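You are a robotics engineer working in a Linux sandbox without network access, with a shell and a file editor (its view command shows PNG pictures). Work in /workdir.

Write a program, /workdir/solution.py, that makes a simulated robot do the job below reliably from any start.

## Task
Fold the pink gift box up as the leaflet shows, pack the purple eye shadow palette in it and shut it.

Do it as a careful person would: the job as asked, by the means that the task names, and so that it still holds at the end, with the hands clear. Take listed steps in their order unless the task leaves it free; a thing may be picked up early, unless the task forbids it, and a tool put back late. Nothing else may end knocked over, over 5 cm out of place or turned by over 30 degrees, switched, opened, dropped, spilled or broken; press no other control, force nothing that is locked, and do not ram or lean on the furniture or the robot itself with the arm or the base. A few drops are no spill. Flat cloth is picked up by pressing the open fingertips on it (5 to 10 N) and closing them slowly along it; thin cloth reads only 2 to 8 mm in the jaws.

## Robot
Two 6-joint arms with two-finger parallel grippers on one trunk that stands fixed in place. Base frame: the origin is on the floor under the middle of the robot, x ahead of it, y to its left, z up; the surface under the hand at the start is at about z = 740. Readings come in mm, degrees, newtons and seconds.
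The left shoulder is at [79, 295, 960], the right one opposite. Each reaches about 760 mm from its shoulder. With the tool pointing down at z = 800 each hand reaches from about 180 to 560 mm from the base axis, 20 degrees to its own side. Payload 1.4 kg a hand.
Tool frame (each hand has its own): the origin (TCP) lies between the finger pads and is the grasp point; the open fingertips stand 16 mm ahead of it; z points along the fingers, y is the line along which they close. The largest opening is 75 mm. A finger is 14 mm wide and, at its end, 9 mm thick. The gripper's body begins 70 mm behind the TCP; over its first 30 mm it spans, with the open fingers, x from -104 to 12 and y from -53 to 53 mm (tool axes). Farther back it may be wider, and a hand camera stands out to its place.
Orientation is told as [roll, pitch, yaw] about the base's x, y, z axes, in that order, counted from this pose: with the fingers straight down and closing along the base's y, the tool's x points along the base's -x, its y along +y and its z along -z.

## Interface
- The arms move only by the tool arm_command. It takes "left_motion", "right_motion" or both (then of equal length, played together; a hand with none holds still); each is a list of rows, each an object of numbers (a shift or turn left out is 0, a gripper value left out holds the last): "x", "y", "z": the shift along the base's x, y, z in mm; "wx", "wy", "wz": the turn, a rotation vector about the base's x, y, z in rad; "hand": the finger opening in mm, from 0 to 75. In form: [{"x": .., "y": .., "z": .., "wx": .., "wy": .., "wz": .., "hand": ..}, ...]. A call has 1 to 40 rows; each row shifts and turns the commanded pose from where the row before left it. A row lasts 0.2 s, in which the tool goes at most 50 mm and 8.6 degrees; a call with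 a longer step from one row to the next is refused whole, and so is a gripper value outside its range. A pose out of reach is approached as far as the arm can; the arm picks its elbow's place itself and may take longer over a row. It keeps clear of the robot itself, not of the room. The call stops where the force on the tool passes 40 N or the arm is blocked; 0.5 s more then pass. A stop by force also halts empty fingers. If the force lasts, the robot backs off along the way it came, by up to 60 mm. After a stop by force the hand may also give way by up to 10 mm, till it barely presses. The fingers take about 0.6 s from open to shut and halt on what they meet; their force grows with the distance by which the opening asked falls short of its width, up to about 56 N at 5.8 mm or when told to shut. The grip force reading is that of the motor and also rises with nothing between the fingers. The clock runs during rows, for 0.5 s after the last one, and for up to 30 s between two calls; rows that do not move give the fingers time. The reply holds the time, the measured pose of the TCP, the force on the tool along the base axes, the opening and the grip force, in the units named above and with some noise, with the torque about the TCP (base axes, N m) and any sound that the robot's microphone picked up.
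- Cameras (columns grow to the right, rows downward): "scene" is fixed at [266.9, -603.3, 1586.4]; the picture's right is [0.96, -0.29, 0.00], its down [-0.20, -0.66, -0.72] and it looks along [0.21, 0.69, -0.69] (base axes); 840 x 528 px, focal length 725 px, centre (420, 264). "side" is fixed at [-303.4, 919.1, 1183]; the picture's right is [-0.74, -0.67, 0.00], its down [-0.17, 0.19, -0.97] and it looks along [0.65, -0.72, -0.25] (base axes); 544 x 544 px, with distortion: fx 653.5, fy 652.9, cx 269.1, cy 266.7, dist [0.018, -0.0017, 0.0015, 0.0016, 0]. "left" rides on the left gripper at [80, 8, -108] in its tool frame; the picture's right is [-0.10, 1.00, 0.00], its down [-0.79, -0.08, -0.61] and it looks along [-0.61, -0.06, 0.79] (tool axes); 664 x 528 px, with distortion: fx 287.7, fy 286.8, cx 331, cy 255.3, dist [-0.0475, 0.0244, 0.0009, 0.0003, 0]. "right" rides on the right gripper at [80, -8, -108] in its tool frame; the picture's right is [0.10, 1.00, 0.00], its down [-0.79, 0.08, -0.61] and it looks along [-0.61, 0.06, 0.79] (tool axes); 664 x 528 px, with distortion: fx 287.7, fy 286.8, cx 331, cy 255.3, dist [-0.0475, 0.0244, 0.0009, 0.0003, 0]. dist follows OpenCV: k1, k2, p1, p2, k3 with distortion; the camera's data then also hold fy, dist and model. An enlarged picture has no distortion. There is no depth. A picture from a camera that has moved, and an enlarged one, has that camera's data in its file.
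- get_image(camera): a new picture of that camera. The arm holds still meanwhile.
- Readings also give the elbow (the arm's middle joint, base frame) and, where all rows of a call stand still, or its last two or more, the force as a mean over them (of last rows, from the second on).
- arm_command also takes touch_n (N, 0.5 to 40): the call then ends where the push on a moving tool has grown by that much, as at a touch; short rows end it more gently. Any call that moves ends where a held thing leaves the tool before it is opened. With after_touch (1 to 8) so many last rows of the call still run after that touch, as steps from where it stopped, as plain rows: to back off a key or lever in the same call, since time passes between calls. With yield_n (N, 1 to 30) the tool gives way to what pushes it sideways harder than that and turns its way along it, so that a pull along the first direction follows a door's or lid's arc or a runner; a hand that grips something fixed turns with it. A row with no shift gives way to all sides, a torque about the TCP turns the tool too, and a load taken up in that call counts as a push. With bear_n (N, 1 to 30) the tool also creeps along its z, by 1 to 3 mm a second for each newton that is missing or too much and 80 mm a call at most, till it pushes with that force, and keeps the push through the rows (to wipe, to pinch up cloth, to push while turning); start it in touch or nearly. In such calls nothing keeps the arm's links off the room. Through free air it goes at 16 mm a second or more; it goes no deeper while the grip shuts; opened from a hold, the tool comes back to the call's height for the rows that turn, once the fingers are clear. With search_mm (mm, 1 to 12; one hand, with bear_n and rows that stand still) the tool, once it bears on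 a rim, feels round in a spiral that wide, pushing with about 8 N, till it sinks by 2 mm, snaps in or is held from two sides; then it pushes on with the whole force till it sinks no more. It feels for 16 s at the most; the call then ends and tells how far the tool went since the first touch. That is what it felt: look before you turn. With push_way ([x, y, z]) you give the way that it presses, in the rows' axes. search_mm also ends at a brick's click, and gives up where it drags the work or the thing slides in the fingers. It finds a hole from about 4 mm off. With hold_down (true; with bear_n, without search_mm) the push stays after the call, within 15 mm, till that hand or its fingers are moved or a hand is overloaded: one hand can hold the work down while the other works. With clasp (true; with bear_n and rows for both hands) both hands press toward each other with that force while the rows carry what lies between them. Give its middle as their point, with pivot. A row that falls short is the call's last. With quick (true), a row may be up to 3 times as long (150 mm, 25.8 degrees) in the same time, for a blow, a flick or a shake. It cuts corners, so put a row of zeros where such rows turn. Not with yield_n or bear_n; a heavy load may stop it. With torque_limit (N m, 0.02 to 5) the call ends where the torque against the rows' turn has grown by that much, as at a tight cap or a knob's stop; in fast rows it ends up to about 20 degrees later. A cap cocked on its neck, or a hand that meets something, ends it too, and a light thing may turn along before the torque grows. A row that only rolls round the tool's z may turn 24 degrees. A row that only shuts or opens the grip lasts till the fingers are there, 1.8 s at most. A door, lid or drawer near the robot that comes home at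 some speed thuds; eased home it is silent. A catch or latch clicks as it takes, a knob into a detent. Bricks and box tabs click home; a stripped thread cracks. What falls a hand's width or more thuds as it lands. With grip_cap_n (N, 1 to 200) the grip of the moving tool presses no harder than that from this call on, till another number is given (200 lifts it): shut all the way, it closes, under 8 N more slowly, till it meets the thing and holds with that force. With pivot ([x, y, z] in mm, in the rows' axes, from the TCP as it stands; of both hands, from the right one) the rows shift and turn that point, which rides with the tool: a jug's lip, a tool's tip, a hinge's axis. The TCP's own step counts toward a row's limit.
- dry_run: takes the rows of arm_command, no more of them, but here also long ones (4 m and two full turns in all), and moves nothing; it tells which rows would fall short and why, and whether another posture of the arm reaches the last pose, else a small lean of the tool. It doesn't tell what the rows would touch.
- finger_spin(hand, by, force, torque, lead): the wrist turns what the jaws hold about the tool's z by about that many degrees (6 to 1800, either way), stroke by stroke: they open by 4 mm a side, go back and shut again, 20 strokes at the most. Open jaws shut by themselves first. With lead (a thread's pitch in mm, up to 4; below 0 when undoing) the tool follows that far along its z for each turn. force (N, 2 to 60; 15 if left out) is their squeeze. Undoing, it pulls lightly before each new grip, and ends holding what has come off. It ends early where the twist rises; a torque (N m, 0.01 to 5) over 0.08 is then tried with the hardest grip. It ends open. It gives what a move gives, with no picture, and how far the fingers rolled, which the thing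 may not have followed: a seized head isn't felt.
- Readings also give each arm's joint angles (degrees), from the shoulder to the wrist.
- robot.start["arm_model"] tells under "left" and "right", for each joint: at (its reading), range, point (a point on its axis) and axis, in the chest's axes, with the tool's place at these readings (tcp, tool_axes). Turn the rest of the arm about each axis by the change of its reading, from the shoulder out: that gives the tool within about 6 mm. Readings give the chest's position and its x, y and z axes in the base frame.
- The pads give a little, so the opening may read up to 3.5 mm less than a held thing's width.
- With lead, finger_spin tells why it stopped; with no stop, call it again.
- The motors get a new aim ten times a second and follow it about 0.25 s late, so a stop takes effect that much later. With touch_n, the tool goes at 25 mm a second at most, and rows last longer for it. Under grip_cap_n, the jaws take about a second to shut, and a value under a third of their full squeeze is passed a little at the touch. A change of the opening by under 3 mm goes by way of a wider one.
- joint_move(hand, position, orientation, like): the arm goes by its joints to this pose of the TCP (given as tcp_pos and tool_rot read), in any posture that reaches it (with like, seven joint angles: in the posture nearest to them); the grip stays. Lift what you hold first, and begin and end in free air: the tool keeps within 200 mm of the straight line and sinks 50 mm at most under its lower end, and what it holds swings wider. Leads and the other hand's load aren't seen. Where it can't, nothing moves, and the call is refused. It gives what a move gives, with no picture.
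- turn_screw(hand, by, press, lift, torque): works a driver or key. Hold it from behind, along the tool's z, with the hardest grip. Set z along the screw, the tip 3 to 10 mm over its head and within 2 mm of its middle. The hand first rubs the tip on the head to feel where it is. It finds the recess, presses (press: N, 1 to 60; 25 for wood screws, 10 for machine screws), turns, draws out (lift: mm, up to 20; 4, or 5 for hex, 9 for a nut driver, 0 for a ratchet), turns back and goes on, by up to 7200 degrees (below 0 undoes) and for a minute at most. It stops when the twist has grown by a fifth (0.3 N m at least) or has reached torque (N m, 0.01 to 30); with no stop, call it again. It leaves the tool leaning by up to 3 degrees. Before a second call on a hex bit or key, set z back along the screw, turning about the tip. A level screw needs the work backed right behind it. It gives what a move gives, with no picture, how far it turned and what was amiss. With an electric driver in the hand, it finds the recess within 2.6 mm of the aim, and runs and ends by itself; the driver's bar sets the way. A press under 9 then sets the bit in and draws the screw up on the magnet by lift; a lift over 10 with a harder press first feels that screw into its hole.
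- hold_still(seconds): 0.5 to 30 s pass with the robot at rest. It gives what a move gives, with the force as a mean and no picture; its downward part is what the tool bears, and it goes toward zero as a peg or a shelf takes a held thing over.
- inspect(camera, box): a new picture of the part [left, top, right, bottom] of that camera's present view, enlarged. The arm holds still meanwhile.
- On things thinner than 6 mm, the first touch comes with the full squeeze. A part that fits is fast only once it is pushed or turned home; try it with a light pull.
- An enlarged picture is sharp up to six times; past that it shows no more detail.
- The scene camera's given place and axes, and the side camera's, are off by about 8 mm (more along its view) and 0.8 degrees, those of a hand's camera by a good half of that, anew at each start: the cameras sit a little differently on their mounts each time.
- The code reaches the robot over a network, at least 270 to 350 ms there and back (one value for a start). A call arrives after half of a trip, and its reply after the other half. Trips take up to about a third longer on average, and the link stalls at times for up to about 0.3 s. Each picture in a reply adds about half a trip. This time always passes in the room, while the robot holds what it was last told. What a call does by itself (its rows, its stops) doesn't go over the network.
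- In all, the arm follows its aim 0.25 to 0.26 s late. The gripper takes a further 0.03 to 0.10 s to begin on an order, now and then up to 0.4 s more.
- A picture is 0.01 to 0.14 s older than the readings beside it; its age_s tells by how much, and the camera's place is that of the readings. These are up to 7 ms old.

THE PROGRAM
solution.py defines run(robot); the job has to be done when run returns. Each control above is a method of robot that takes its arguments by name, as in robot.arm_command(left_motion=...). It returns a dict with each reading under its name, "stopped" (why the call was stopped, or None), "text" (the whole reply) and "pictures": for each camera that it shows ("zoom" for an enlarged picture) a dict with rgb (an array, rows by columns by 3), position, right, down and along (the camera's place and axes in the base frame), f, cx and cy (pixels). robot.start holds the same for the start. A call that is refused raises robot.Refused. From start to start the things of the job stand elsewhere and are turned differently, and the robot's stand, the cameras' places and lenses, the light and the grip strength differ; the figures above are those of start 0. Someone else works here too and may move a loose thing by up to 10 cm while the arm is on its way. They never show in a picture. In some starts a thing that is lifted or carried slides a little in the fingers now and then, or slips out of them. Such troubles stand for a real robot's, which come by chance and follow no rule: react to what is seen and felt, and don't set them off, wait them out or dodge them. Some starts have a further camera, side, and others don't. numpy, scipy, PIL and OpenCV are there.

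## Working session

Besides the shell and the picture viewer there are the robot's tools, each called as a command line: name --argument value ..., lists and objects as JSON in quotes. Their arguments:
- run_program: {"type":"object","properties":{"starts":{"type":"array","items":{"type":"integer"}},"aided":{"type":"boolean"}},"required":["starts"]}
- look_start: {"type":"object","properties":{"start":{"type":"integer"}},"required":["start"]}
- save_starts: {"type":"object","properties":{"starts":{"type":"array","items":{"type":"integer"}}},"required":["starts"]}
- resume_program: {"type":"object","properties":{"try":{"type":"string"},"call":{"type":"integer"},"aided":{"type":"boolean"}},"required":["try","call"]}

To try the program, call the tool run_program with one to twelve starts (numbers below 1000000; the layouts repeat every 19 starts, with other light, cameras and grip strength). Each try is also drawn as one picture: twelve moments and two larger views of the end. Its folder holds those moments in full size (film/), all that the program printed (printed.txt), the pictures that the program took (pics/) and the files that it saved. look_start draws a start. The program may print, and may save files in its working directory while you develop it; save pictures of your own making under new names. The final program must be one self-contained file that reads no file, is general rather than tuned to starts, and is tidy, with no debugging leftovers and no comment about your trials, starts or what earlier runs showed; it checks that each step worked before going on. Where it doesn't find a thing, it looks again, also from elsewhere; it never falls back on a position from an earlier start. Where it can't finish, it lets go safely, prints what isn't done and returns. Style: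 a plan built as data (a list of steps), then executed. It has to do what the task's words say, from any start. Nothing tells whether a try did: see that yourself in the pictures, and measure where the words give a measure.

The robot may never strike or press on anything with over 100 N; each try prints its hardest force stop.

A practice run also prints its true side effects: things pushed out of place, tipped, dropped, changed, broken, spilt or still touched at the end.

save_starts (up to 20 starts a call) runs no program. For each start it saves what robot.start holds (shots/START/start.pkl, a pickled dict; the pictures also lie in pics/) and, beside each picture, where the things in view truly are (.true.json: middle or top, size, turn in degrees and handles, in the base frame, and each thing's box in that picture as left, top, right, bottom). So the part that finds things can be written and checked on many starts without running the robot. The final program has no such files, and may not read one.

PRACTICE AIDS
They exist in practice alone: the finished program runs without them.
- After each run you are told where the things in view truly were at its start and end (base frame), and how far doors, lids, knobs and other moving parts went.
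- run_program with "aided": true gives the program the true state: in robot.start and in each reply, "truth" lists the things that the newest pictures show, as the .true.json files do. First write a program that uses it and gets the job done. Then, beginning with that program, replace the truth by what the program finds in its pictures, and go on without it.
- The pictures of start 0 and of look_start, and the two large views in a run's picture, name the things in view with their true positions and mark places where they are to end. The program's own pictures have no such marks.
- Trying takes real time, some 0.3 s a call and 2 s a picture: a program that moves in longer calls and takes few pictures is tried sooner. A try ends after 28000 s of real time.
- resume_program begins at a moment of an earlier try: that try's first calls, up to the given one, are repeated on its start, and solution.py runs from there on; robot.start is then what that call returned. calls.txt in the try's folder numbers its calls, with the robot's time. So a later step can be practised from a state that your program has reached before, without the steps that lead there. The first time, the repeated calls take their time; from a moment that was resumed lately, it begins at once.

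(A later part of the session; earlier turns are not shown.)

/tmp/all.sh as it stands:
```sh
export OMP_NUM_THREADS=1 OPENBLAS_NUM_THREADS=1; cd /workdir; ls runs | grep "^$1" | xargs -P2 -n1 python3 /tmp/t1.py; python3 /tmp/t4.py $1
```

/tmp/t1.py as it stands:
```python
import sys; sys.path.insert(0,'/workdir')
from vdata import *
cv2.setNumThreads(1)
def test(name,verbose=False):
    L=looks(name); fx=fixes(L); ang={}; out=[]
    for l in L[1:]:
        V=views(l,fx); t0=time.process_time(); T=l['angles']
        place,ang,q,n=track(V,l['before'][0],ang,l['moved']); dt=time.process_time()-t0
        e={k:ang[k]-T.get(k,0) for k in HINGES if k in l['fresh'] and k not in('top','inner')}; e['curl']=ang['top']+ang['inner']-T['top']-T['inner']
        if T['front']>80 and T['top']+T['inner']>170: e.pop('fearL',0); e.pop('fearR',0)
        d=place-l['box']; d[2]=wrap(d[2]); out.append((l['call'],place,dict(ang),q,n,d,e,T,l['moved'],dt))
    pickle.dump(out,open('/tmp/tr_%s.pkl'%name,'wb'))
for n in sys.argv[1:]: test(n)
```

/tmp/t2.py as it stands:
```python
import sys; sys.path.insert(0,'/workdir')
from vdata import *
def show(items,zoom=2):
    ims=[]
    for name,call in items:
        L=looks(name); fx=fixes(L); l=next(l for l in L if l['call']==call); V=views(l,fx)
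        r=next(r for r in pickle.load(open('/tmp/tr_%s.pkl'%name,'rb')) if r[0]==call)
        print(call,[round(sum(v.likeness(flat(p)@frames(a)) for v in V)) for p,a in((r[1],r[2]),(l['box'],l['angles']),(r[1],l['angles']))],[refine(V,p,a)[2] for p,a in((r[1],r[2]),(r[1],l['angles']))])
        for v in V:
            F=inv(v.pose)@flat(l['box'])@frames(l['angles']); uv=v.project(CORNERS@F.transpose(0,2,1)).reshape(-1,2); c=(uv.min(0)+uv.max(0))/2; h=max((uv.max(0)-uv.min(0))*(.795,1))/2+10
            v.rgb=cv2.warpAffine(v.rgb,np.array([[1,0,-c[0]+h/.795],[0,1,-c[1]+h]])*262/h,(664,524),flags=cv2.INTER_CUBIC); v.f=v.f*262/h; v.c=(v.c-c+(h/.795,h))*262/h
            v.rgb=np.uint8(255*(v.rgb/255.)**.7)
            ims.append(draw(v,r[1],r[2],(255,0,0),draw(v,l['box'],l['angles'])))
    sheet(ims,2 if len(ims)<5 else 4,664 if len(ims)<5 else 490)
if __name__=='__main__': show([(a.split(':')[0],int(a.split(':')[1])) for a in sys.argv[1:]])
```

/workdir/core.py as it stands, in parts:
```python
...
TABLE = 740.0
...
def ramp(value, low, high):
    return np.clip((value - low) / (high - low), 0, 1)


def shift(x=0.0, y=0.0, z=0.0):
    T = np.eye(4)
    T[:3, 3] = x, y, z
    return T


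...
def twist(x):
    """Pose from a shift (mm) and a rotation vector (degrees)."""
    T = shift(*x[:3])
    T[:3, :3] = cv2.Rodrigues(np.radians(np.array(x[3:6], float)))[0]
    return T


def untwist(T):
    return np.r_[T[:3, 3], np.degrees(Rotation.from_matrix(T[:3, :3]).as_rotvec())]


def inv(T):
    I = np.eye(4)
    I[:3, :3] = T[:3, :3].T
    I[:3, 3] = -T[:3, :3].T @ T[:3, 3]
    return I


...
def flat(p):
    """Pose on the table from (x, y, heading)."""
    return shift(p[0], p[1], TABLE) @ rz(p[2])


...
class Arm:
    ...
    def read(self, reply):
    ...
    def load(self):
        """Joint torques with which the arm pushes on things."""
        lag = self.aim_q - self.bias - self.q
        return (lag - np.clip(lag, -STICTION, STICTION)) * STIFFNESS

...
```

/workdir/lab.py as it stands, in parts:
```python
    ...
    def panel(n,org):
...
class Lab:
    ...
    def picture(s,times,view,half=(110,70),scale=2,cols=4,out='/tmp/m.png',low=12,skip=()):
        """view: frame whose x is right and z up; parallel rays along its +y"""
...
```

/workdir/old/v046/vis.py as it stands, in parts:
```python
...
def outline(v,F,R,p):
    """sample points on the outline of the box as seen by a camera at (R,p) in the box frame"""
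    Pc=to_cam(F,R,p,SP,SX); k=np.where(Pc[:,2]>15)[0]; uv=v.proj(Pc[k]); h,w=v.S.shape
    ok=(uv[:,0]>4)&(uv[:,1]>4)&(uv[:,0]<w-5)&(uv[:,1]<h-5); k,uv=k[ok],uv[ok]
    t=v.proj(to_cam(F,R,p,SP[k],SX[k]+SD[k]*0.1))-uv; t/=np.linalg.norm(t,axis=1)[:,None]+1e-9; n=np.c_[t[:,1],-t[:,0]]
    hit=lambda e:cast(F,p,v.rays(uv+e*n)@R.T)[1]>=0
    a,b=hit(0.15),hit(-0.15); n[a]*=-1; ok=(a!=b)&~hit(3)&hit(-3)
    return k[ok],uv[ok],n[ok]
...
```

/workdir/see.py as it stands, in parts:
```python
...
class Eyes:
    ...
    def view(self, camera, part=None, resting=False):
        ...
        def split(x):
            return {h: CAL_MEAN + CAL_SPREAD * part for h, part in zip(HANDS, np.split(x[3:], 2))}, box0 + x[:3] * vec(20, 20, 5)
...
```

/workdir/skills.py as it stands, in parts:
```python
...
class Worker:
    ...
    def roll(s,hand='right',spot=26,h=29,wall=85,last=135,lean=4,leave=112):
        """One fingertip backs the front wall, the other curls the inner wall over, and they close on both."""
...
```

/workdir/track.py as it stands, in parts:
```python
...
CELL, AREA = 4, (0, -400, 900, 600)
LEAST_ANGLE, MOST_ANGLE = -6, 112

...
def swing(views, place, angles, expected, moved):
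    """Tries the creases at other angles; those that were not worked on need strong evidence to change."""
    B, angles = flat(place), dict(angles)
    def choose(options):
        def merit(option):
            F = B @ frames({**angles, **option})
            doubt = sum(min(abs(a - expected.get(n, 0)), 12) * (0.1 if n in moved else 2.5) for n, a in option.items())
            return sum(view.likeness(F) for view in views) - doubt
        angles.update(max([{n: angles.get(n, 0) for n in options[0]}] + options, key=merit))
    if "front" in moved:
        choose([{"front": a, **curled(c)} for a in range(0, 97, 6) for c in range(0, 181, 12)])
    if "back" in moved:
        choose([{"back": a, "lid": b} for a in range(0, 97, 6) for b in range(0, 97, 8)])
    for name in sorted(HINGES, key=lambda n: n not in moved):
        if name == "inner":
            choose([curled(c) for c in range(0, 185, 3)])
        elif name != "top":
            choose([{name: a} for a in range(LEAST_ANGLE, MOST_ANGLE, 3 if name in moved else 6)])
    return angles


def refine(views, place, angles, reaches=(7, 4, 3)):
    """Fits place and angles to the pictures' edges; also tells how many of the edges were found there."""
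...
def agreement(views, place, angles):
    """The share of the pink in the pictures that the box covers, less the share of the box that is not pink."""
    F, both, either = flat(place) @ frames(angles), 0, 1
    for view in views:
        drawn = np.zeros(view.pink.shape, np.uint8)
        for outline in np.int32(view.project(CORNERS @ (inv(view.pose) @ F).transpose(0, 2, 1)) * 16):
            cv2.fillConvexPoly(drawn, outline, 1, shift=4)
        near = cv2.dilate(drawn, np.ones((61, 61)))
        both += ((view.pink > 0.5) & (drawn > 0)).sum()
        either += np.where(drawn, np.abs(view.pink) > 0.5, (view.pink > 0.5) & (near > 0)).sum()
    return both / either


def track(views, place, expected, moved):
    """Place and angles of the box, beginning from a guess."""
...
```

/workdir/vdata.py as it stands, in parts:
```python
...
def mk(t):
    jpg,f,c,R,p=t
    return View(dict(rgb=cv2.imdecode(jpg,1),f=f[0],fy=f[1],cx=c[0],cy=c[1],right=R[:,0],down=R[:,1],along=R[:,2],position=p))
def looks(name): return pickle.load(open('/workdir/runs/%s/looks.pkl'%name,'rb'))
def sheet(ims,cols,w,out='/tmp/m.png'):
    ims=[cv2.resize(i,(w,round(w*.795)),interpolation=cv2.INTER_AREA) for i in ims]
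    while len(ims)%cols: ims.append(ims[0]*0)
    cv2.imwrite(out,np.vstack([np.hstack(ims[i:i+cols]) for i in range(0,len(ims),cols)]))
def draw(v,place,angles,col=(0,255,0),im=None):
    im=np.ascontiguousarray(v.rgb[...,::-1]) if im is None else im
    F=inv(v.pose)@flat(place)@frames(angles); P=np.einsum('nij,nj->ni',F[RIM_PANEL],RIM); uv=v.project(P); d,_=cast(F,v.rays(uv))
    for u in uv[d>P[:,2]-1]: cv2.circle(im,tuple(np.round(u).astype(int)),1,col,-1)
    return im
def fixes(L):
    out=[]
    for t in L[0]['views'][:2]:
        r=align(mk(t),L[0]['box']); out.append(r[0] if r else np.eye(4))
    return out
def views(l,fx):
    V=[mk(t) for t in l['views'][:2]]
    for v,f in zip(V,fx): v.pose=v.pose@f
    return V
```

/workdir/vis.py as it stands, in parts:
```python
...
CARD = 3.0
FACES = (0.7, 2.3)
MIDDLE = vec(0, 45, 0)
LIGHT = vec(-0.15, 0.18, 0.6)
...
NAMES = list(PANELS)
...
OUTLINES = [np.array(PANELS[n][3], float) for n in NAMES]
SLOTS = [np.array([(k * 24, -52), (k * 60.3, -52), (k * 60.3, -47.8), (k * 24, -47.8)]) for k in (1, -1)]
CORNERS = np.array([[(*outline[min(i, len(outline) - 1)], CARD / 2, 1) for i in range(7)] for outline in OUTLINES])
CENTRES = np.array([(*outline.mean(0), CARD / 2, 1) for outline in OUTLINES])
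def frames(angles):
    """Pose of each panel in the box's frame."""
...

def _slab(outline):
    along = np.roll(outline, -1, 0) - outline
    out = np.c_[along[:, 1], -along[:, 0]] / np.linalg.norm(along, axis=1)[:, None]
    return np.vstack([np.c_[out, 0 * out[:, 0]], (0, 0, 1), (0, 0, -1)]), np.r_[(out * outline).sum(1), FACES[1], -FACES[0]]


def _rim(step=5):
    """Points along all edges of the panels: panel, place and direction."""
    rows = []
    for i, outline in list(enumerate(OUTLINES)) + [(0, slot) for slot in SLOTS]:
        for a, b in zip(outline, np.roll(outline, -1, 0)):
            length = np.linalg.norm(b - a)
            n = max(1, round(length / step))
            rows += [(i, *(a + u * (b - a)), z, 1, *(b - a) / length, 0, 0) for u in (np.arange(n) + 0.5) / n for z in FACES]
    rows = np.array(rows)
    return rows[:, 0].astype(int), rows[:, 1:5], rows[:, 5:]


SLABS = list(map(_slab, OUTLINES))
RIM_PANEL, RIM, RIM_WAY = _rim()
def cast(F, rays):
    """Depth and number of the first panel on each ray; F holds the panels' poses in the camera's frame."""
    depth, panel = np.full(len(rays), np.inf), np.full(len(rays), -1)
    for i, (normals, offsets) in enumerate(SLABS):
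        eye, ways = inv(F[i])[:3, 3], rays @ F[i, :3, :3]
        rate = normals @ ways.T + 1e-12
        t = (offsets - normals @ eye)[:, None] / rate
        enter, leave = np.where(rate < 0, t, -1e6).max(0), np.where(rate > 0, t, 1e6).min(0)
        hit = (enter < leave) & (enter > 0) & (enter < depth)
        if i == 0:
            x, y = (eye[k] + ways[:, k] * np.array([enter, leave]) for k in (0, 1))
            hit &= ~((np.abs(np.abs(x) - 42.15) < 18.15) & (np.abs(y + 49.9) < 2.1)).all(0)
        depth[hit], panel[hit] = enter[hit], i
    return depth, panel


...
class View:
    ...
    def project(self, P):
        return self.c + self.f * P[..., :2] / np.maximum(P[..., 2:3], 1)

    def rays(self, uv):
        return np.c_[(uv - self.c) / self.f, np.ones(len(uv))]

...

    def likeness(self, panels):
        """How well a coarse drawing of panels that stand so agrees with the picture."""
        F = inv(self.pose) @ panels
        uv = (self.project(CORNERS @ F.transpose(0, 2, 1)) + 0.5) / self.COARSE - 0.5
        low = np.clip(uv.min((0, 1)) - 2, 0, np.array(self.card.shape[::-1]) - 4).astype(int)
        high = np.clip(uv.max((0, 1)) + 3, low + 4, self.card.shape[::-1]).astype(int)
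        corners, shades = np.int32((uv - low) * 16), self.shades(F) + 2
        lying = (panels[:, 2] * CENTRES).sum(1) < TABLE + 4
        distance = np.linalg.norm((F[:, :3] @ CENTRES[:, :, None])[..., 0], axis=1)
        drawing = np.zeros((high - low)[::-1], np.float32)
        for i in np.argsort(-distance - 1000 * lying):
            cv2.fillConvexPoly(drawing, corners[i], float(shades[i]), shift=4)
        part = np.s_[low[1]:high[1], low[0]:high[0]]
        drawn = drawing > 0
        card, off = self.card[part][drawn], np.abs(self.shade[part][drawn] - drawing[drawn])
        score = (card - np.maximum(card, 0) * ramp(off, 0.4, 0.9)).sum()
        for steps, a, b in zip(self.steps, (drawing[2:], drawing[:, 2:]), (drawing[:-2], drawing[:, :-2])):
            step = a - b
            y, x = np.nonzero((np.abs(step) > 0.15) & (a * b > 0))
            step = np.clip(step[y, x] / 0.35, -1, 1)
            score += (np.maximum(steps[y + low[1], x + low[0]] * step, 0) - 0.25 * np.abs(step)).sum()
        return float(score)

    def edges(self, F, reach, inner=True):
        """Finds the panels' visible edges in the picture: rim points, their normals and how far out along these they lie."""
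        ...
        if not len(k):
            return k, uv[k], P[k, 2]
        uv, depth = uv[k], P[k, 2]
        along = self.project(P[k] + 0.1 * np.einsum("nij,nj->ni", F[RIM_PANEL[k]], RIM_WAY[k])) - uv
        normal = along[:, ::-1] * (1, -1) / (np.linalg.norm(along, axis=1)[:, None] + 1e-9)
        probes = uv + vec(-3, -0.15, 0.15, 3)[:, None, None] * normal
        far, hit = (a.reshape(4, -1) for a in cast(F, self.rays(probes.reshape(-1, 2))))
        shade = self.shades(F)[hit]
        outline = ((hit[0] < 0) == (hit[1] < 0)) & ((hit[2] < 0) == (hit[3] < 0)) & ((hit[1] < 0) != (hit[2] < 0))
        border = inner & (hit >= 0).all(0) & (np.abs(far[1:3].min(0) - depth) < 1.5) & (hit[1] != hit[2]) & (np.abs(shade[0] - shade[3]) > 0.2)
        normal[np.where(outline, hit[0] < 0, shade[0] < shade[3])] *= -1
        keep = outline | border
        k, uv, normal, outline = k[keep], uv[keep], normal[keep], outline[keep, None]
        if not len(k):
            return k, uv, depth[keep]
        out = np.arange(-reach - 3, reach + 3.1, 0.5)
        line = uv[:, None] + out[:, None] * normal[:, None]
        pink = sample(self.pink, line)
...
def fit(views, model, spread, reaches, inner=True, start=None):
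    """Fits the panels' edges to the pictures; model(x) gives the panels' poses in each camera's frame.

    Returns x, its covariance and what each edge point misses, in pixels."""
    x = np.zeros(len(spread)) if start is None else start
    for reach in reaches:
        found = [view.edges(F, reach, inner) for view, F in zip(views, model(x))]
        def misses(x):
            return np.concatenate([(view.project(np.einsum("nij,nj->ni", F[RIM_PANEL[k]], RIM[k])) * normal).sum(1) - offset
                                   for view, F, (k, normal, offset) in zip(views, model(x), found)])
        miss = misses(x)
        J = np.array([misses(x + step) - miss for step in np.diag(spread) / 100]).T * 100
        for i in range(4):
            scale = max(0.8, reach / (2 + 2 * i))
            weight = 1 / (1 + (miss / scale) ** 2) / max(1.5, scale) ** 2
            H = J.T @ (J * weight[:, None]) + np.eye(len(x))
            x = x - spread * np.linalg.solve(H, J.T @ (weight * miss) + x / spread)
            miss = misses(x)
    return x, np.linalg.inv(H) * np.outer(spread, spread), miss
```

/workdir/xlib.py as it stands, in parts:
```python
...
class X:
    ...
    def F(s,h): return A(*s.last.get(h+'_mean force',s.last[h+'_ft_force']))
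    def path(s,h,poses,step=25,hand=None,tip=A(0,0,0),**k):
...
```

```bash
cd /workdir; cp vis.py old/vis_ctx12.py; python - <<'E'
s=open('vis.py').read()
s=s.replace("FACES = (0.7, 2.3)\n","")
s=s.replace("CORNERS = np.array([[(*outline[min(i, len(outline) - 1)], CARD / 2, 1)","CORNERS = np.array([[(*outline[min(i, len(outline) - 1)], 0, 1)")
s=s.replace("""def _slab(outline):
    along = np.roll(outline, -1, 0) - outline
    out = np.c_[along[:, 1], -along[:, 0]] / np.linalg.norm(along, axis=1)[:, None]
    return np.vstack([np.c_[out, 0 * out[:, 0]], (0, 0, 1), (0, 0, -1)]), np.r_[(out * outline).sum(1), FACES[1], -FACES[0]]
""",'''def faces(F):
    """Shifts the panels' poses, given in a camera's frame, to the faces of the card that the camera sees."""
    inside = (F[:, :3, 2] * F[:, :3, 3]).sum(1) < -CARD / 2
    return np.where(inside[:, None, None], F @ shift(z=CARD), F)


def _bounds(outline):
    along = np.roll(outline, -1, 0) - outline
    out = np.c_[along[:, 1], -along[:, 0]] / np.linalg.norm(along, axis=1)[:, None]
    return out, (out * outline).sum(1) + 0.01
''')
s=s.replace("""z, 1, *(b - a) / length, 0, 0) for u in (np.arange(n) + 0.5) / n for z in FACES]""","""0, 1, *(b - a) / length, 0, 0) for u in (np.arange(n) + 0.5) / n]""")
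s=s.replace("def _rim(step=5)","def _rim(step=4)")
s=s.replace("SLABS = list(map(_slab, OUTLINES))","BOUNDS = list(map(_bounds, OUTLINES))")
a=s.index("    for i, (normals, offsets) in enumerate(SLABS)"); b=s.index("    return depth, panel")
s=s[:a]+"""    for i, (normals, offsets) in enumerate(BOUNDS):
        eye, ways = inv(F[i])[:3, 3], rays @ F[i, :3, :3]
        t = -eye[2] / (ways[:, 2] + 1e-12)
        P = eye[:2] + t[:, None] * ways[:, :2]
        hit = (P @ normals.T < offsets).all(1) & (t > 0) & (t < depth)
        if i == 0:
            hit &= (np.abs(np.abs(P[:, 0]) - 42.15) > 18.15) | (np.abs(P[:, 1] + 49.9) > 2.1)
        depth[hit], panel[hit] = t[hit], i
"""+s[b:]
s=s.replace("        F = inv(self.pose) @ panels\n","        F = faces(inv(self.pose) @ panels)\n")
s=s.replace("found = [view.edges(F, reach, inner) for","found = [view.edges(faces(F), reach, inner) for")
s=s.replace("""np.einsum("nij,nj->ni", F[RIM_PANEL[k]], RIM[k])) * normal)""","""np.einsum("nij,nj->ni", faces(F)[RIM_PANEL[k]], RIM[k])) * normal)""")
s=s.replace("(np.abs(far[1:3].min(0) - depth) < 1.5)","(np.abs(far[1:3].min(0) - depth) < 3)")
s=s.replace("        outline = ((hit[0] < 0) == (hit[1] < 0))","        shown = np.abs(far[1:3].min(0) - depth) < 3\n        outline = shown & ((hit[0] < 0) == (hit[1] < 0))").replace("(np.abs(far[1:3].min(0) - depth) < 3) & (hit[1] != hit[2])","shown & (hit[1] != hit[2])")
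open('vis.py','w').write(s)
s=open('track.py').read()
s=s.replace("view.project(CORNERS @ (inv(view.pose) @ F).transpose(0, 2, 1))","view.project(CORNERS @ faces(inv(view.pose) @ F).transpose(0, 2, 1))")
open('track.py','w').write(s)
s=open('vdata.py').read()
s=s.replace("F=inv(v.pose)@flat(place)@frames(angles); P","F=faces(inv(v.pose)@flat(place)@frames(angles)); P")
open('vdata.py','w').write(s)
E
time bash /tmp/all.sh 046
```

```text
290 pose mean [ 0.4  0.9 -0.1] sd [0.7 1.  0.4] max [2.6 3.3 1. ] q min 0.96 dt 1.7
back   ~  0 n=262  med  -0.1 sd  0.8  
back   ~ 22 n=  7  med -11.2 sd  4.7  34:449(-1) 26:477(-16) 19:484(-16)
back   ~ 48 n= 14  med  -8.4 sd  3.9  27:515(+0) 27:497(+0) 22:438(-12)
back   ~ 87 n=  7  med  -1.2 sd  1.1  
bear   ~ -0 n=202  med  -0.0 sd  1.1  25:128(-7) 25:138(-5) 25:148(-4)
bear   ~ 90 n=364  med   0.8 sd  1.3  25:452(-5) 22:479(+6) 22:438(+6)
curl   ~  0 n=121  med   1.1 sd  1.5  34:152(+6) 34:162(+5)
curl   ~ 15 n= 38  med   0.8 sd  4.9  26:263(-10) 19:323(-10) 25:296(+10)
curl   ~ 64 n=  8  med  -0.1 sd  3.2  26:299(+9)
curl   ~ 75 n=  2  med  -0.5 sd  0.8  
curl   ~107 n=  2  med  -0.3 sd  2.0  
curl   ~179 n=119  med  -1.5 sd  1.3  19:359(-6) 26:320(-6)
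fear   ~ -0 n= 93  med   0.4 sd  0.9  
fear   ~ 79 n= 79  med   1.6 sd  1.5  20:329(+7) 19:336(+6)
flap   ~  0 n=230  med   0.7 sd  1.3  20:145(+6) 20:155(+6) 20:165(+6)
flap   ~ 13 n=  7  med   1.4 sd  1.9  22:395(+6)
flap   ~ 58 n= 32  med  -4.6 sd  6.6  27:515(+19) 20:515(+17) 24:457(+4)
flap   ~ 69 n=  4  med  -8.3 sd  6.4  19:538(-18) 22:415(-0)
flap   ~ 85 n=  6  med -21.9 sd  6.5  27:540(-10) 34:504(-29) 26:531(-17)
front  ~  0 n= 19  med  -0.7 sd  0.5  
front  ~ 47 n= 15  med   1.4 sd  2.0  34:288(-3)
front  ~ 89 n=111  med  -1.2 sd  0.9  
lid    ~  0 n=281  med  -0.1 sd  4.1  19:484(+24) 26:477(+22) 22:438(+19)
lid    ~ 94 n=  5  med   1.1 sd  0.4  
side   ~  0 n= 44  med  -0.3 sd 14.9  25:148(+66) 25:138(+64) 25:128(+43)
side   ~ 12 n= 13  med  -0.8 sd  1.5  
side   ~ 51 n= 14  med  -0.1 sd  1.7  19:131(-5)
side   ~ 81 n=172  med   0.2 sd  0.6  
side   ~ 89 n= 34  med  -0.0 sd  0.2  
wingL  ~  0 n=188  med  -0.1 sd  1.0  20:272(+4)
wingL  ~ 14 n=  7  med   0.3 sd  1.7  
wingL  ~ 58 n=  4  med   0.3 sd  0.5  
wingL  ~ 73 n=  3  med  -0.1 sd  0.1  
wingL  ~ 93 n= 79  med  10.3 sd  6.3  22:438(-5) 22:456(-4) 20:548(-4)
wingR  ~  0 n=209  med  -0.2 sd  0.8  
wingR  ~ 13 n=  7  med  -3.9 sd  2.4  34:387(-8)
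wingR  ~ 55 n=  6  med   0.5 sd  0.2  
wingR  ~ 67 n=  4  med   0.1 sd  0.2  
wingR  ~ 94 n= 49  med   0.2 sd  5.8  34:478(+18) 34:460(+17) 22:438(+17)
[('19', 239, array([-0.1,  2.7,  0.6])), ('19', 359, array([-0.7,  3.3, -0.1])), ('19', 382, array([0.1, 2.7, 0.1])), ('19', 422, array([-1.1,  2.5,  0.9])), ('24', 247, array([0. , 2.8, 0.4])), ('24', 287, array([0.3, 2.6, 0.3])), ('24', 490, array([1.8, 2.7, 0.4])), ('24', 508, array([1.5, 2.9, 0.5])), ('26', 253, array([0.5, 2.6, 0.1])), ('26', 263, array([ 1.4,  2.9, -0.4])), ('26', 277, array([ 0.9,  2.9, -0.4])), ('26', 320, array([-0.4,  2.8, -0.3])), ('34', 255, array([2.6, 1.1, 0.2]))]
real	4m37.017s
user	8m55.545s
sys	0m4.225s
```

```bash
cd /workdir; cat > /tmp/t5.py <<'E'
import sys; sys.path.insert(0,'/workdir')
from vdata import *
ims=[]; parts=sys.argv[1].split(',')
for a in sys.argv[2:]:
    name,call=a.split(':'); call=int(call)
    L=looks(name); fx=fixes(L); l=next(l for l in L if l['call']==call); print({k:round(v) for k,v in l['angles'].items()})
    r=next(r for r in pickle.load(open('/tmp/tr_%s.pkl'%name,'rb')) if r[0]==call); print({k:round(v) for k,v in r[2].items()},r[5])
    for v in views(l,fx):
        F=faces(inv(v.pose)@flat(r[1])@frames(l['angles'])); ks=[NAMES.index(n) for n in parts]
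        uv=v.project(CORNERS@F.transpose(0,2,1))[ks].reshape(-1,2); c=(uv.min(0)+uv.max(0))/2; h=max((uv.max(0)-uv.min(0))*(.795,1))/2+6; k=380/h
        im=cv2.warpAffine(v.rgb[...,::-1],np.array([[1,0,-c[0]+h/.795],[0,1,-c[1]+h]])*k,(956,760),flags=cv2.INTER_CUBIC); im=np.uint8(255*(im/255.)**.7)
        for A,col in((r[2],(255,0,0)),(l['angles'],(0,160,0))):
            F=faces(inv(v.pose)@flat(r[1])@frames(A)); P=np.einsum('nij,nj->ni',F[RIM_PANEL],RIM); u=v.project(P); d,_=cast(F,v.rays(u))
            for q in ((u-c+(h/.795,h))*k)[d>P[:,2]-2]: cv2.circle(im,tuple(np.round(q).astype(int)),2,col,-1)
        ims.append(im)
sheet(ims,2,860)
E
python /tmp/t5.py flap,wingL,wingR,back 046_start22:385 046_start19:484
```

```text
{'sideL': 89, 'sideR': 89, 'fearL': 90, 'fearR': 90, 'bearL': 90, 'bearR': 90, 'front': 89, 'top': 88, 'inner': 90, 'back': 0, 'lid': 0, 'flap': 1, 'wingL': 94, 'wingR': 91}
{'front': 88, 'top': 91, 'inner': 87, 'back': -1, 'lid': 0, 'flap': 6, 'sideR': 89, 'fearR': 88, 'bearR': 91, 'wingR': 91, 'sideL': 89, 'fearL': 89, 'bearL': 91, 'wingL': 108} [-0.2  0.5 -0.4]
{'sideL': 89, 'sideR': 89, 'fearL': 90, 'fearR': 90, 'bearL': 91, 'bearR': 89, 'front': 89, 'top': 87, 'inner': 92, 'back': 22, 'lid': 0, 'flap': 62, 'wingL': 95, 'wingR': 93}
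{'front': 89, 'top': 93, 'inner': 83, 'back': 6, 'lid': 24, 'flap': 49, 'sideR': 90, 'fearR': 91, 'bearR': 87, 'wingR': 92, 'sideL': 89, 'fearL': 92, 'bearL': 89, 'wingL': 97} [ 1.5  0.6 -0.1]
```

View /tmp/m.png

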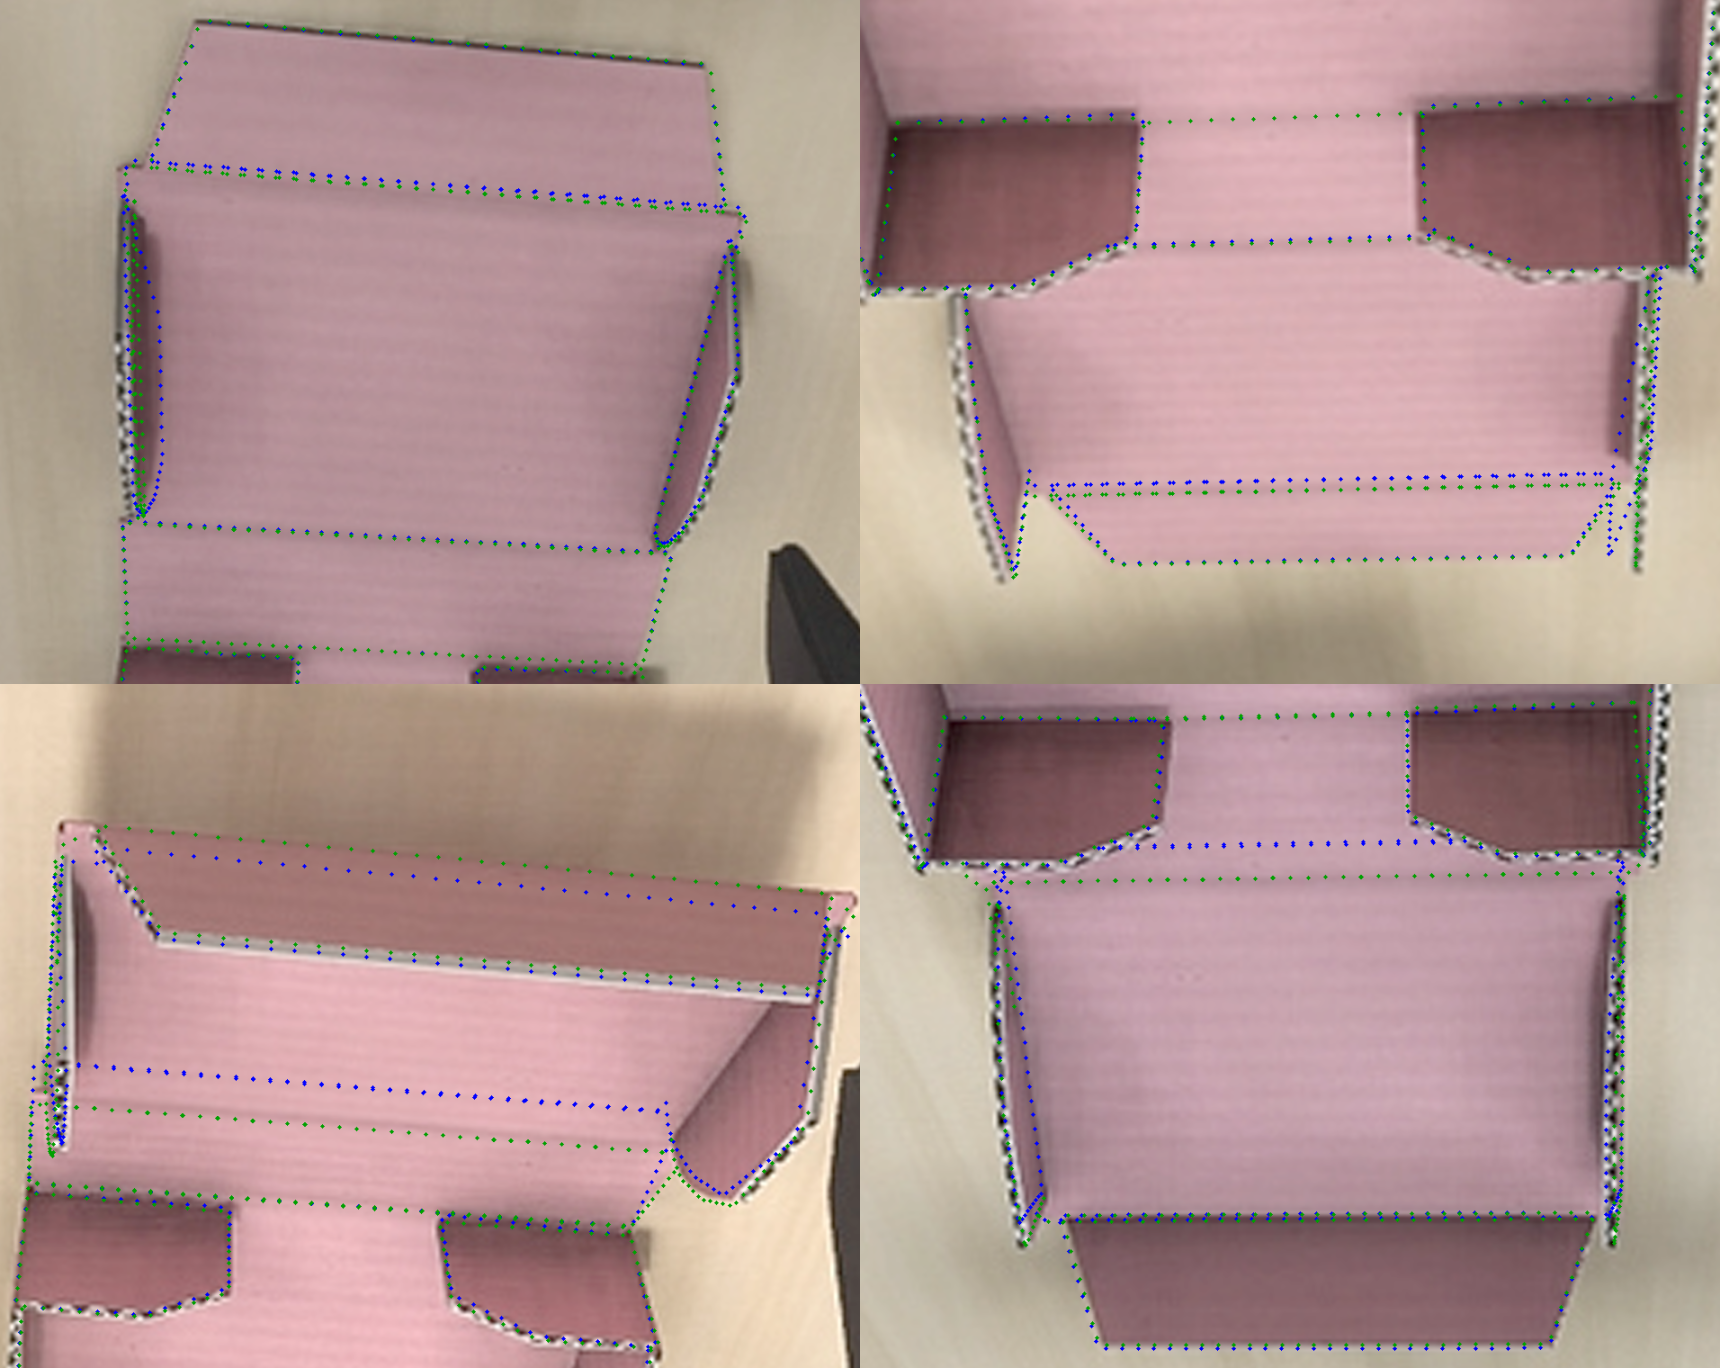

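```bash
cd /workdir; python - <<'E'
s=open('vis.py').read()
a=s.index("    def likeness(self"); b=s.index("        for steps, a, b in zip(self.steps")
s=s[:a]+'''    def likeness(self, panels):
        """How well a coarse drawing of panels that stand so, with their pale cut edges, agrees with the picture."""
        solid = inv(self.pose) @ panels
        F = faces(solid)
        P = np.concatenate([CORNERS @ T.transpose(0, 2, 1) for T in (F, solid, solid @ shift(z=CARD))], 1)
        uv = (self.project(P) + 0.5) / self.COARSE - 0.5
        low = np.clip(uv.min((0, 1)) - 2, 0, np.array(self.card.shape[::-1]) - 4).astype(int)
        high = np.clip(uv.max((0, 1)) + 3, low + 4, self.card.shape[::-1]).astype(int)
        corners, shades = np.int32((uv - low) * 16), self.shades(F) + 2
        lying = (panels[:, 2] * CENTRES).sum(1) < TABLE + 4
        distance = np.linalg.norm((F[:, :3] @ CENTRES[:, :, None])[..., 0], axis=1)
        drawing = np.zeros((high - low)[::-1], np.float32)
        for i in np.argsort(-distance - 1000 * lying):
            if not lying[i] and NAMES[i].startswith(("wing", "flap", "side")):
                cv2.fillConvexPoly(drawing, cv2.convexHull(corners[i, 7:]), -1, shift=4)
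            cv2.fillConvexPoly(drawing, corners[i, :7], float(shades[i]), shift=4)
        part = np.s_[low[1]:high[1], low[0]:high[0]]
        drawn = drawing > 0
        card, off = self.card[part][drawn], np.abs(self.shade[part][drawn] - drawing[drawn])
        score = (card - np.maximum(card, 0) * ramp(off, 0.4, 0.9)).sum() + (0.5 - self.card[part][drawing < 0].clip(0)).sum()
'''+s[b:]
s=s.replace("(np.abs(step) > 0.15) & (a * b > 0)","(np.abs(step) > 0.15) & (a > 0) & (b > 0)")
open('vis.py','w').write(s)
s=open('track.py').read()
s=s.replace('''    if "back" in moved:
''','''    if "lid" in moved:
''')
s=s.replace("LEAST_ANGLE, MOST_ANGLE = -6, 112","LEAST_ANGLE, MOST_ANGLE = -6, 103")
open('track.py','w').write(s)
s=open('/tmp/t1.py').read()
s=s.replace("place,ang,q,n=track(V,l['before'][0],ang,l['moved'])","place,ang,q,n=track(V,l['before'][0],ang,[m for m in l['moved'] if m!='lid' or T['lid']>20])")
open('/tmp/t1.py','w').write(s)
E
time bash /tmp/all.sh 046
```

```text
290 pose mean [ 0.3  0.9 -0.1] sd [0.7 1.  0.4] max [2.6 3.3 1. ] q min 0.96 dt 1.6
back   ~  0 n=262  med  -0.1 sd  0.7  
back   ~ 22 n=  7  med  -0.0 sd  2.0  26:477(-5)
back   ~ 48 n= 14  med   1.6 sd  1.7  26:488(-4)
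back   ~ 87 n=  7  med  -1.2 sd  1.2  
bear   ~ -0 n=202  med  -0.0 sd  1.4  20:214(+9) 25:128(-7) 20:200(+6)
bear   ~ 90 n=364  med   0.9 sd  1.3  
curl   ~  0 n=121  med   1.1 sd  1.3  
curl   ~ 15 n= 38  med   0.9 sd  4.5  19:313(+14) 26:263(-10) 20:272(+8)
curl   ~ 64 n=  8  med  -0.1 sd  3.2  26:299(+9)
curl   ~ 75 n=  2  med  -0.5 sd  0.8  
curl   ~107 n=  2  med  -0.3 sd  2.0  
curl   ~179 n=119  med  -1.5 sd  1.3  26:320(-6) 19:359(-6)
fear   ~ -0 n= 93  med   0.3 sd  1.0  34:162(+4)
fear   ~ 79 n= 79  med   1.6 sd  1.5  20:329(+7) 19:336(+6)
flap   ~  0 n=230  med   0.6 sd  1.1  25:249(+7) 20:272(+6) 25:263(+5)
flap   ~ 13 n=  7  med   1.2 sd  1.4  
flap   ~ 58 n= 32  med   0.1 sd  5.2  26:477(-26) 26:488(+10) 34:437(-7)
flap   ~ 69 n=  4  med  -9.2 sd  4.6  19:538(-18)
flap   ~ 85 n=  6  med -23.7 sd  6.1  24:533(-16) 34:504(-31) 26:531(-30)
front  ~  0 n= 19  med  -0.6 sd  0.5  
front  ~ 47 n= 15  med   0.8 sd  1.9  19:323(-4)
front  ~ 89 n=111  med  -1.2 sd  0.9  
lid    ~  0 n=281  med  -0.2 sd  1.2  26:477(+7) 26:488(+5)
lid    ~ 94 n=  5  med   1.2 sd  0.4  
side   ~  0 n= 44  med  -0.3 sd 14.8  25:148(+69) 25:138(+61) 25:128(+41)
side   ~ 12 n= 13  med  -0.8 sd  1.5  19:141(-5)
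side   ~ 51 n= 14  med  -0.0 sd  0.9  
side   ~ 81 n=172  med   0.1 sd  0.9  34:113(-9)
side   ~ 89 n= 34  med  -0.0 sd  0.2  
wingL  ~  0 n=188  med  -0.1 sd  1.2  25:249(+8) 20:272(+7)
wingL  ~ 14 n=  7  med   0.2 sd  1.2  
wingL  ~ 58 n=  4  med   0.2 sd  0.5  
wingL  ~ 73 n=  3  med  -0.1 sd  0.1  
wingL  ~ 93 n= 79  med  -0.4 sd  3.0  20:589(-17) 19:412(-9) 19:422(-9)
wingR  ~  0 n=209  med  -0.3 sd  0.9  
wingR  ~ 13 n=  7  med  -2.2 sd  2.1  
wingR  ~ 55 n=  6  med   0.2 sd  0.4  
wingR  ~ 67 n=  4  med  -0.1 sd  0.2  
wingR  ~ 94 n= 49  med   0.4 sd  1.4  19:495(+9)
[('19', 239, array([-0.1,  2.7,  0.6])), ('19', 359, array([-0.7,  3.3, -0.1])), ('19', 382, array([0.1, 2.7, 0.1])), ('24', 247, array([0. , 2.8, 0.4])), ('24', 287, array([0.2, 2.6, 0.3])), ('24', 508, array([1.2, 3.1, 0.5])), ('26', 253, array([0.5, 2.6, 0.1])), ('26', 263, array([ 1.4,  2.9, -0.4])), ('26', 277, array([ 0.9,  2.9, -0.4])), ('26', 320, array([-0.3,  2.9, -0.3])), ('34', 255, array([2.6, 1.1, 0.2]))]
real	4m16.271s
user	8m21.762s
sys	0m3.173s
```

```bash
cd /workdir; export OMP_NUM_THREADS=1 OPENBLAS_NUM_THREADS=1; cat > /tmp/t6.py <<'E'
import sys; sys.path.insert(0,'/workdir')
from vdata import *
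for st in (19,20,22,24,25,26,27,34):
    name='046_start%d'%st; L=looks(name); R=pickle.load(open('/tmp/tr_%s.pkl'%name,'rb')); print(name,L[0]['box'])
    for sp in ((15,4),(1,.3),(.3,.3),None):
        fx=[]
        for t in L[0]['views'][:2]:
            v=mk(t); F=inv(v.pose)@flat(L[0]['box'])@frames({})
            if sp: x,cov,miss=fit([v],lambda x:[inv(twist(x))@F],np.repeat(sp,3)*1.,(15,8,4,3),inner=False); fx.append(twist(x))
            else: fx.append(np.eye(4))
        D=[]
        for l,r in list(zip(L[1:],R))[1:-1:4]:
            p,a,n=refine(views(l,fx),r[1],l['angles']); D.append(p-l['box'])
        D=np.array(D); print('  ',sp,[untwist(f) for f in fx],'mean',D.mean(0),'sd',D.std(0))
E
python /tmp/t6.py; python /tmp/t2.py 046_start25:128 046_start26:477 046_start19:313 046_start26:263
```

```text
046_start19 [400.9 164.9 116. ]
   (15, 4) [array([-0.9,  1.1,  0.2,  0.1,  0.2, -0.1]), array([ 0.4,  4.5,  2. ,  0.3,  0.1, -0.1])] mean [0.3 1.8 0.3] sd [0.6 0.5 0.2]
   (1, 0.3) [array([-0.2,  0.4,  0.2,  0. ,  0.1, -0.1]), array([ 0.4,  2.2,  2.2,  0.1,  0.1, -0. ])] mean [0.3 1.9 0.3] sd [0.6 0.5 0.2]
   (0.3, 0.3) [array([-0. ,  0.1,  0.1, -0. ,  0.1, -0.1]), array([ 0. ,  0.4,  0.4, -0.1,  0.1, -0. ])] mean [0.2 2.  0.3] sd [0.7 0.5 0.2]
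   None [array([0., 0., 0., 0., 0., 0.]), array([0., 0., 0., 0., 0., 0.])] mean [0.3 1.5 0.2] sd [0.8 0.6 0.2]
046_start20 [376.4  89.3   2.8]
   (15, 4) [array([-1.5,  0.7,  0.6, -0. , -0.1,  0.1]), array([-0.5,  3.8, -0.4,  0.2, -0.1,  0.1])] mean [ 0.2  0.2 -0.1] sd [0.4 0.7 0.3]
   (1, 0.3) [array([-0.6,  0.4,  0.6, -0.1, -0.2,  0. ]), array([ 0.1,  2. ,  0.5,  0.1, -0.1,  0. ])] mean [ 0.2  0.3 -0.1] sd [0.4 0.6 0.3]
   (0.3, 0.3) [array([-0.1,  0.1,  0.3, -0.1, -0.2, -0. ]), array([ 0. ,  0.4,  0.3, -0.1, -0.1, -0.1])] mean [ 0.3  0.3 -0. ] sd [0.4 0.6 0.3]
   None [array([0., 0., 0., 0., 0., 0.]), array([0., 0., 0., 0., 0., 0.])] mean [ 0.8  0.8 -0.1] sd [0.4 0.5 0.3]
046_start22 [323.8 105.8 -34.6]
   (15, 4) [array([-0.5,  2. ,  0.2,  0. , -0.1,  0.1]), array([ 0.8,  2.3,  0.8,  0.1, -0.2,  0. ])] mean [ 0.2  0.4 -0. ] sd [0.4 0.7 0.2]
   (1, 0.3) [array([-0.3,  0.8,  0.3, -0.1, -0.1,  0.1]), array([ 0.3,  1.3,  1.1,  0. , -0.2,  0.1])] mean [ 0.2  0.4 -0. ] sd [0.4 0.7 0.2]
   (0.3, 0.3) [array([-0.1,  0.1,  0.2, -0.2, -0.1,  0.1]), array([ 0.1,  0.3,  0.5, -0.1, -0.2,  0.1])] mean [ 0.2  0.4 -0.1] sd [0.4 0.6 0.2]
   None [array([0., 0., 0., 0., 0., 0.]), array([0., 0., 0., 0., 0., 0.])] mean [0.1 0.8 0. ] sd [0.4 0.5 0.2]
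046_start24 [375.4 122.1  40.2]
   (15, 4) [array([ 0.2,  0.5, -0.8,  0. ,  0. , -0. ]), array([-0.6,  2.9,  2.6,  0.2,  0.1,  0. ])] mean [0.5 1.3 0.3] sd [0.5 0.6 0.3]
   (1, 0.3) [array([ 0.1,  0.2, -0.7, -0. ,  0. , -0. ]), array([-0.3,  1.8,  2.4,  0.1,  0.1, -0. ])] mean [0.5 1.3 0.3] sd [0.5 0.7 0.3]
   (0.3, 0.3) [array([ 0. , -0. , -0.4, -0. ,  0. , -0. ]), array([-0. ,  0.4,  0.6, -0.1,  0.1, -0. ])] mean [0.3 1.1 0.3] sd [0.5 0.7 0.3]
   None [array([0., 0., 0., 0., 0., 0.]), array([0., 0., 0., 0., 0., 0.])] mean [0.3 0.4 0.2] sd [0.5 0.6 0.3]
046_start25 [343.7 120.8  -3.4]
   (15, 4) [array([-0.4,  1.8,  0. ,  0.1,  0. ,  0.1]), array([0.4, 2.8, 0.6, 0.1, 0. , 0.1])] mean [-0.2 -0.3 -0. ] sd [0.5 0.4 0.2]
   (1, 0.3) [array([-0.2,  1. ,  0.1, -0. , -0. ,  0.1]), array([0.3, 1.8, 0.9, 0. , 0. , 0.1])] mean [-0.2 -0.2 -0. ] sd [0.5 0.4 0.2]
   (0.3, 0.3) [array([-0. ,  0.2,  0.1, -0.1, -0. ,  0.1]), array([ 0.1,  0.4,  0.3, -0.1,  0. ,  0.1])] mean [-0.1 -0.2 -0. ] sd [0.4 0.4 0.2]
   None [array([0., 0., 0., 0., 0., 0.]), array([0., 0., 0., 0., 0., 0.])] mean [0.1 0.1 0. ] sd [0.4 0.4 0.2]
046_start26 [311.8 174.1 -99.7]
   (15, 4) [array([-0.5,  1.3, -0. ,  0.1,  0.2,  0.2]), array([-1. ,  4.4,  1.5,  0.3,  0. ,  0. ])] mean [ 0.2  1.7 -0.4] sd [0.6 0.8 0.2]
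   (1, 0.3) [array([-0.1,  0.7, -0. ,  0. ,  0.1,  0.1]), array([-0.3,  2.3,  1.6,  0.1, -0. ,  0.1])] mean [ 0.1  1.8 -0.4] sd [0.6 0.8 0.2]
   (0.3, 0.3) [array([-0. ,  0.1, -0. , -0.1,  0.1,  0.1]), array([-0. ,  0.4,  0.4, -0.1, -0.1,  0.1])] mean [ 0.   1.7 -0.4] sd [0.6 0.8 0.2]
   None [array([0., 0., 0., 0., 0., 0.]), array([0., 0., 0., 0., 0., 0.])] mean [-0.7  1.5 -0.3] sd [0.6 0.8 0.2]
046_start27 [ 286.7  164.5 -106.2]
   (15, 4) [array([ 0.2,  0.4,  0.7,  0.1,  0.1, -0. ]), array([-2.1,  5.1,  0.1,  0.4,  0.1,  0.1])] mean [ 0.6  1.1 -0.6] sd [0.6 0.7 0.4]
   (1, 0.3) [array([ 0.1,  0.2,  0.6,  0. ,  0.1, -0. ]), array([-0.4,  1.8,  1.3,  0.1, -0.1,  0.1])] mean [ 0.5  1.2 -0.6] sd [0.6 0.8 0.4]
   (0.3, 0.3) [array([-0. ,  0.1,  0.2, -0. ,  0.1, -0. ]), array([-0.1,  0.3,  0.2, -0. , -0.1,  0. ])] mean [ 0.4  1.2 -0.6] sd [0.6 1.  0.4]
   None [array([0., 0., 0., 0., 0., 0.]), array([0., 0., 0., 0., 0., 0.])] mean [-0.3  1.  -0.6] sd [0.6 1.1 0.4]
046_start34 [413.  158.5  83.5]
   (15, 4) [array([-1.2,  1.1,  0. ,  0.2,  0.2,  0. ]), array([ 1.7,  4.2,  1.7,  0.4, -0.1,  0. ])] mean [1.3 1.1 0.1] sd [0.5 0.5 0.3]
   (1, 0.3) [array([-0.5,  0.5, -0. ,  0.1,  0.1,  0. ]), array([0.3, 2.2, 1.7, 0.2, 0. , 0. ])] mean [1.5 1.1 0.2] sd [0.6 0.6 0.3]
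   (0.3, 0.3) [array([-0.1,  0.1, -0. ,  0.1,  0.1, -0. ]), array([0. , 0.4, 0.4, 0. , 0. , 0.1])] mean [1.5 0.9 0.2] sd [0.6 0.7 0.3]
   None [array([0., 0., 0., 0., 0., 0.]), array([0., 0., 0., 0., 0., 0.])] mean [1.4 0.4 0.2] sd [0.6 0.8 0.3]
128 [16230, 16117, 16145] [np.int64(390), np.int64(419)]
477 [8801, 8993, 8943] [np.int64(614), np.int64(641)]
313 [12923, 12816, 12850] [np.int64(753), np.int64(676)]
263 [13600, 13361, 13615] [np.int64(722), np.int64(719)]
```

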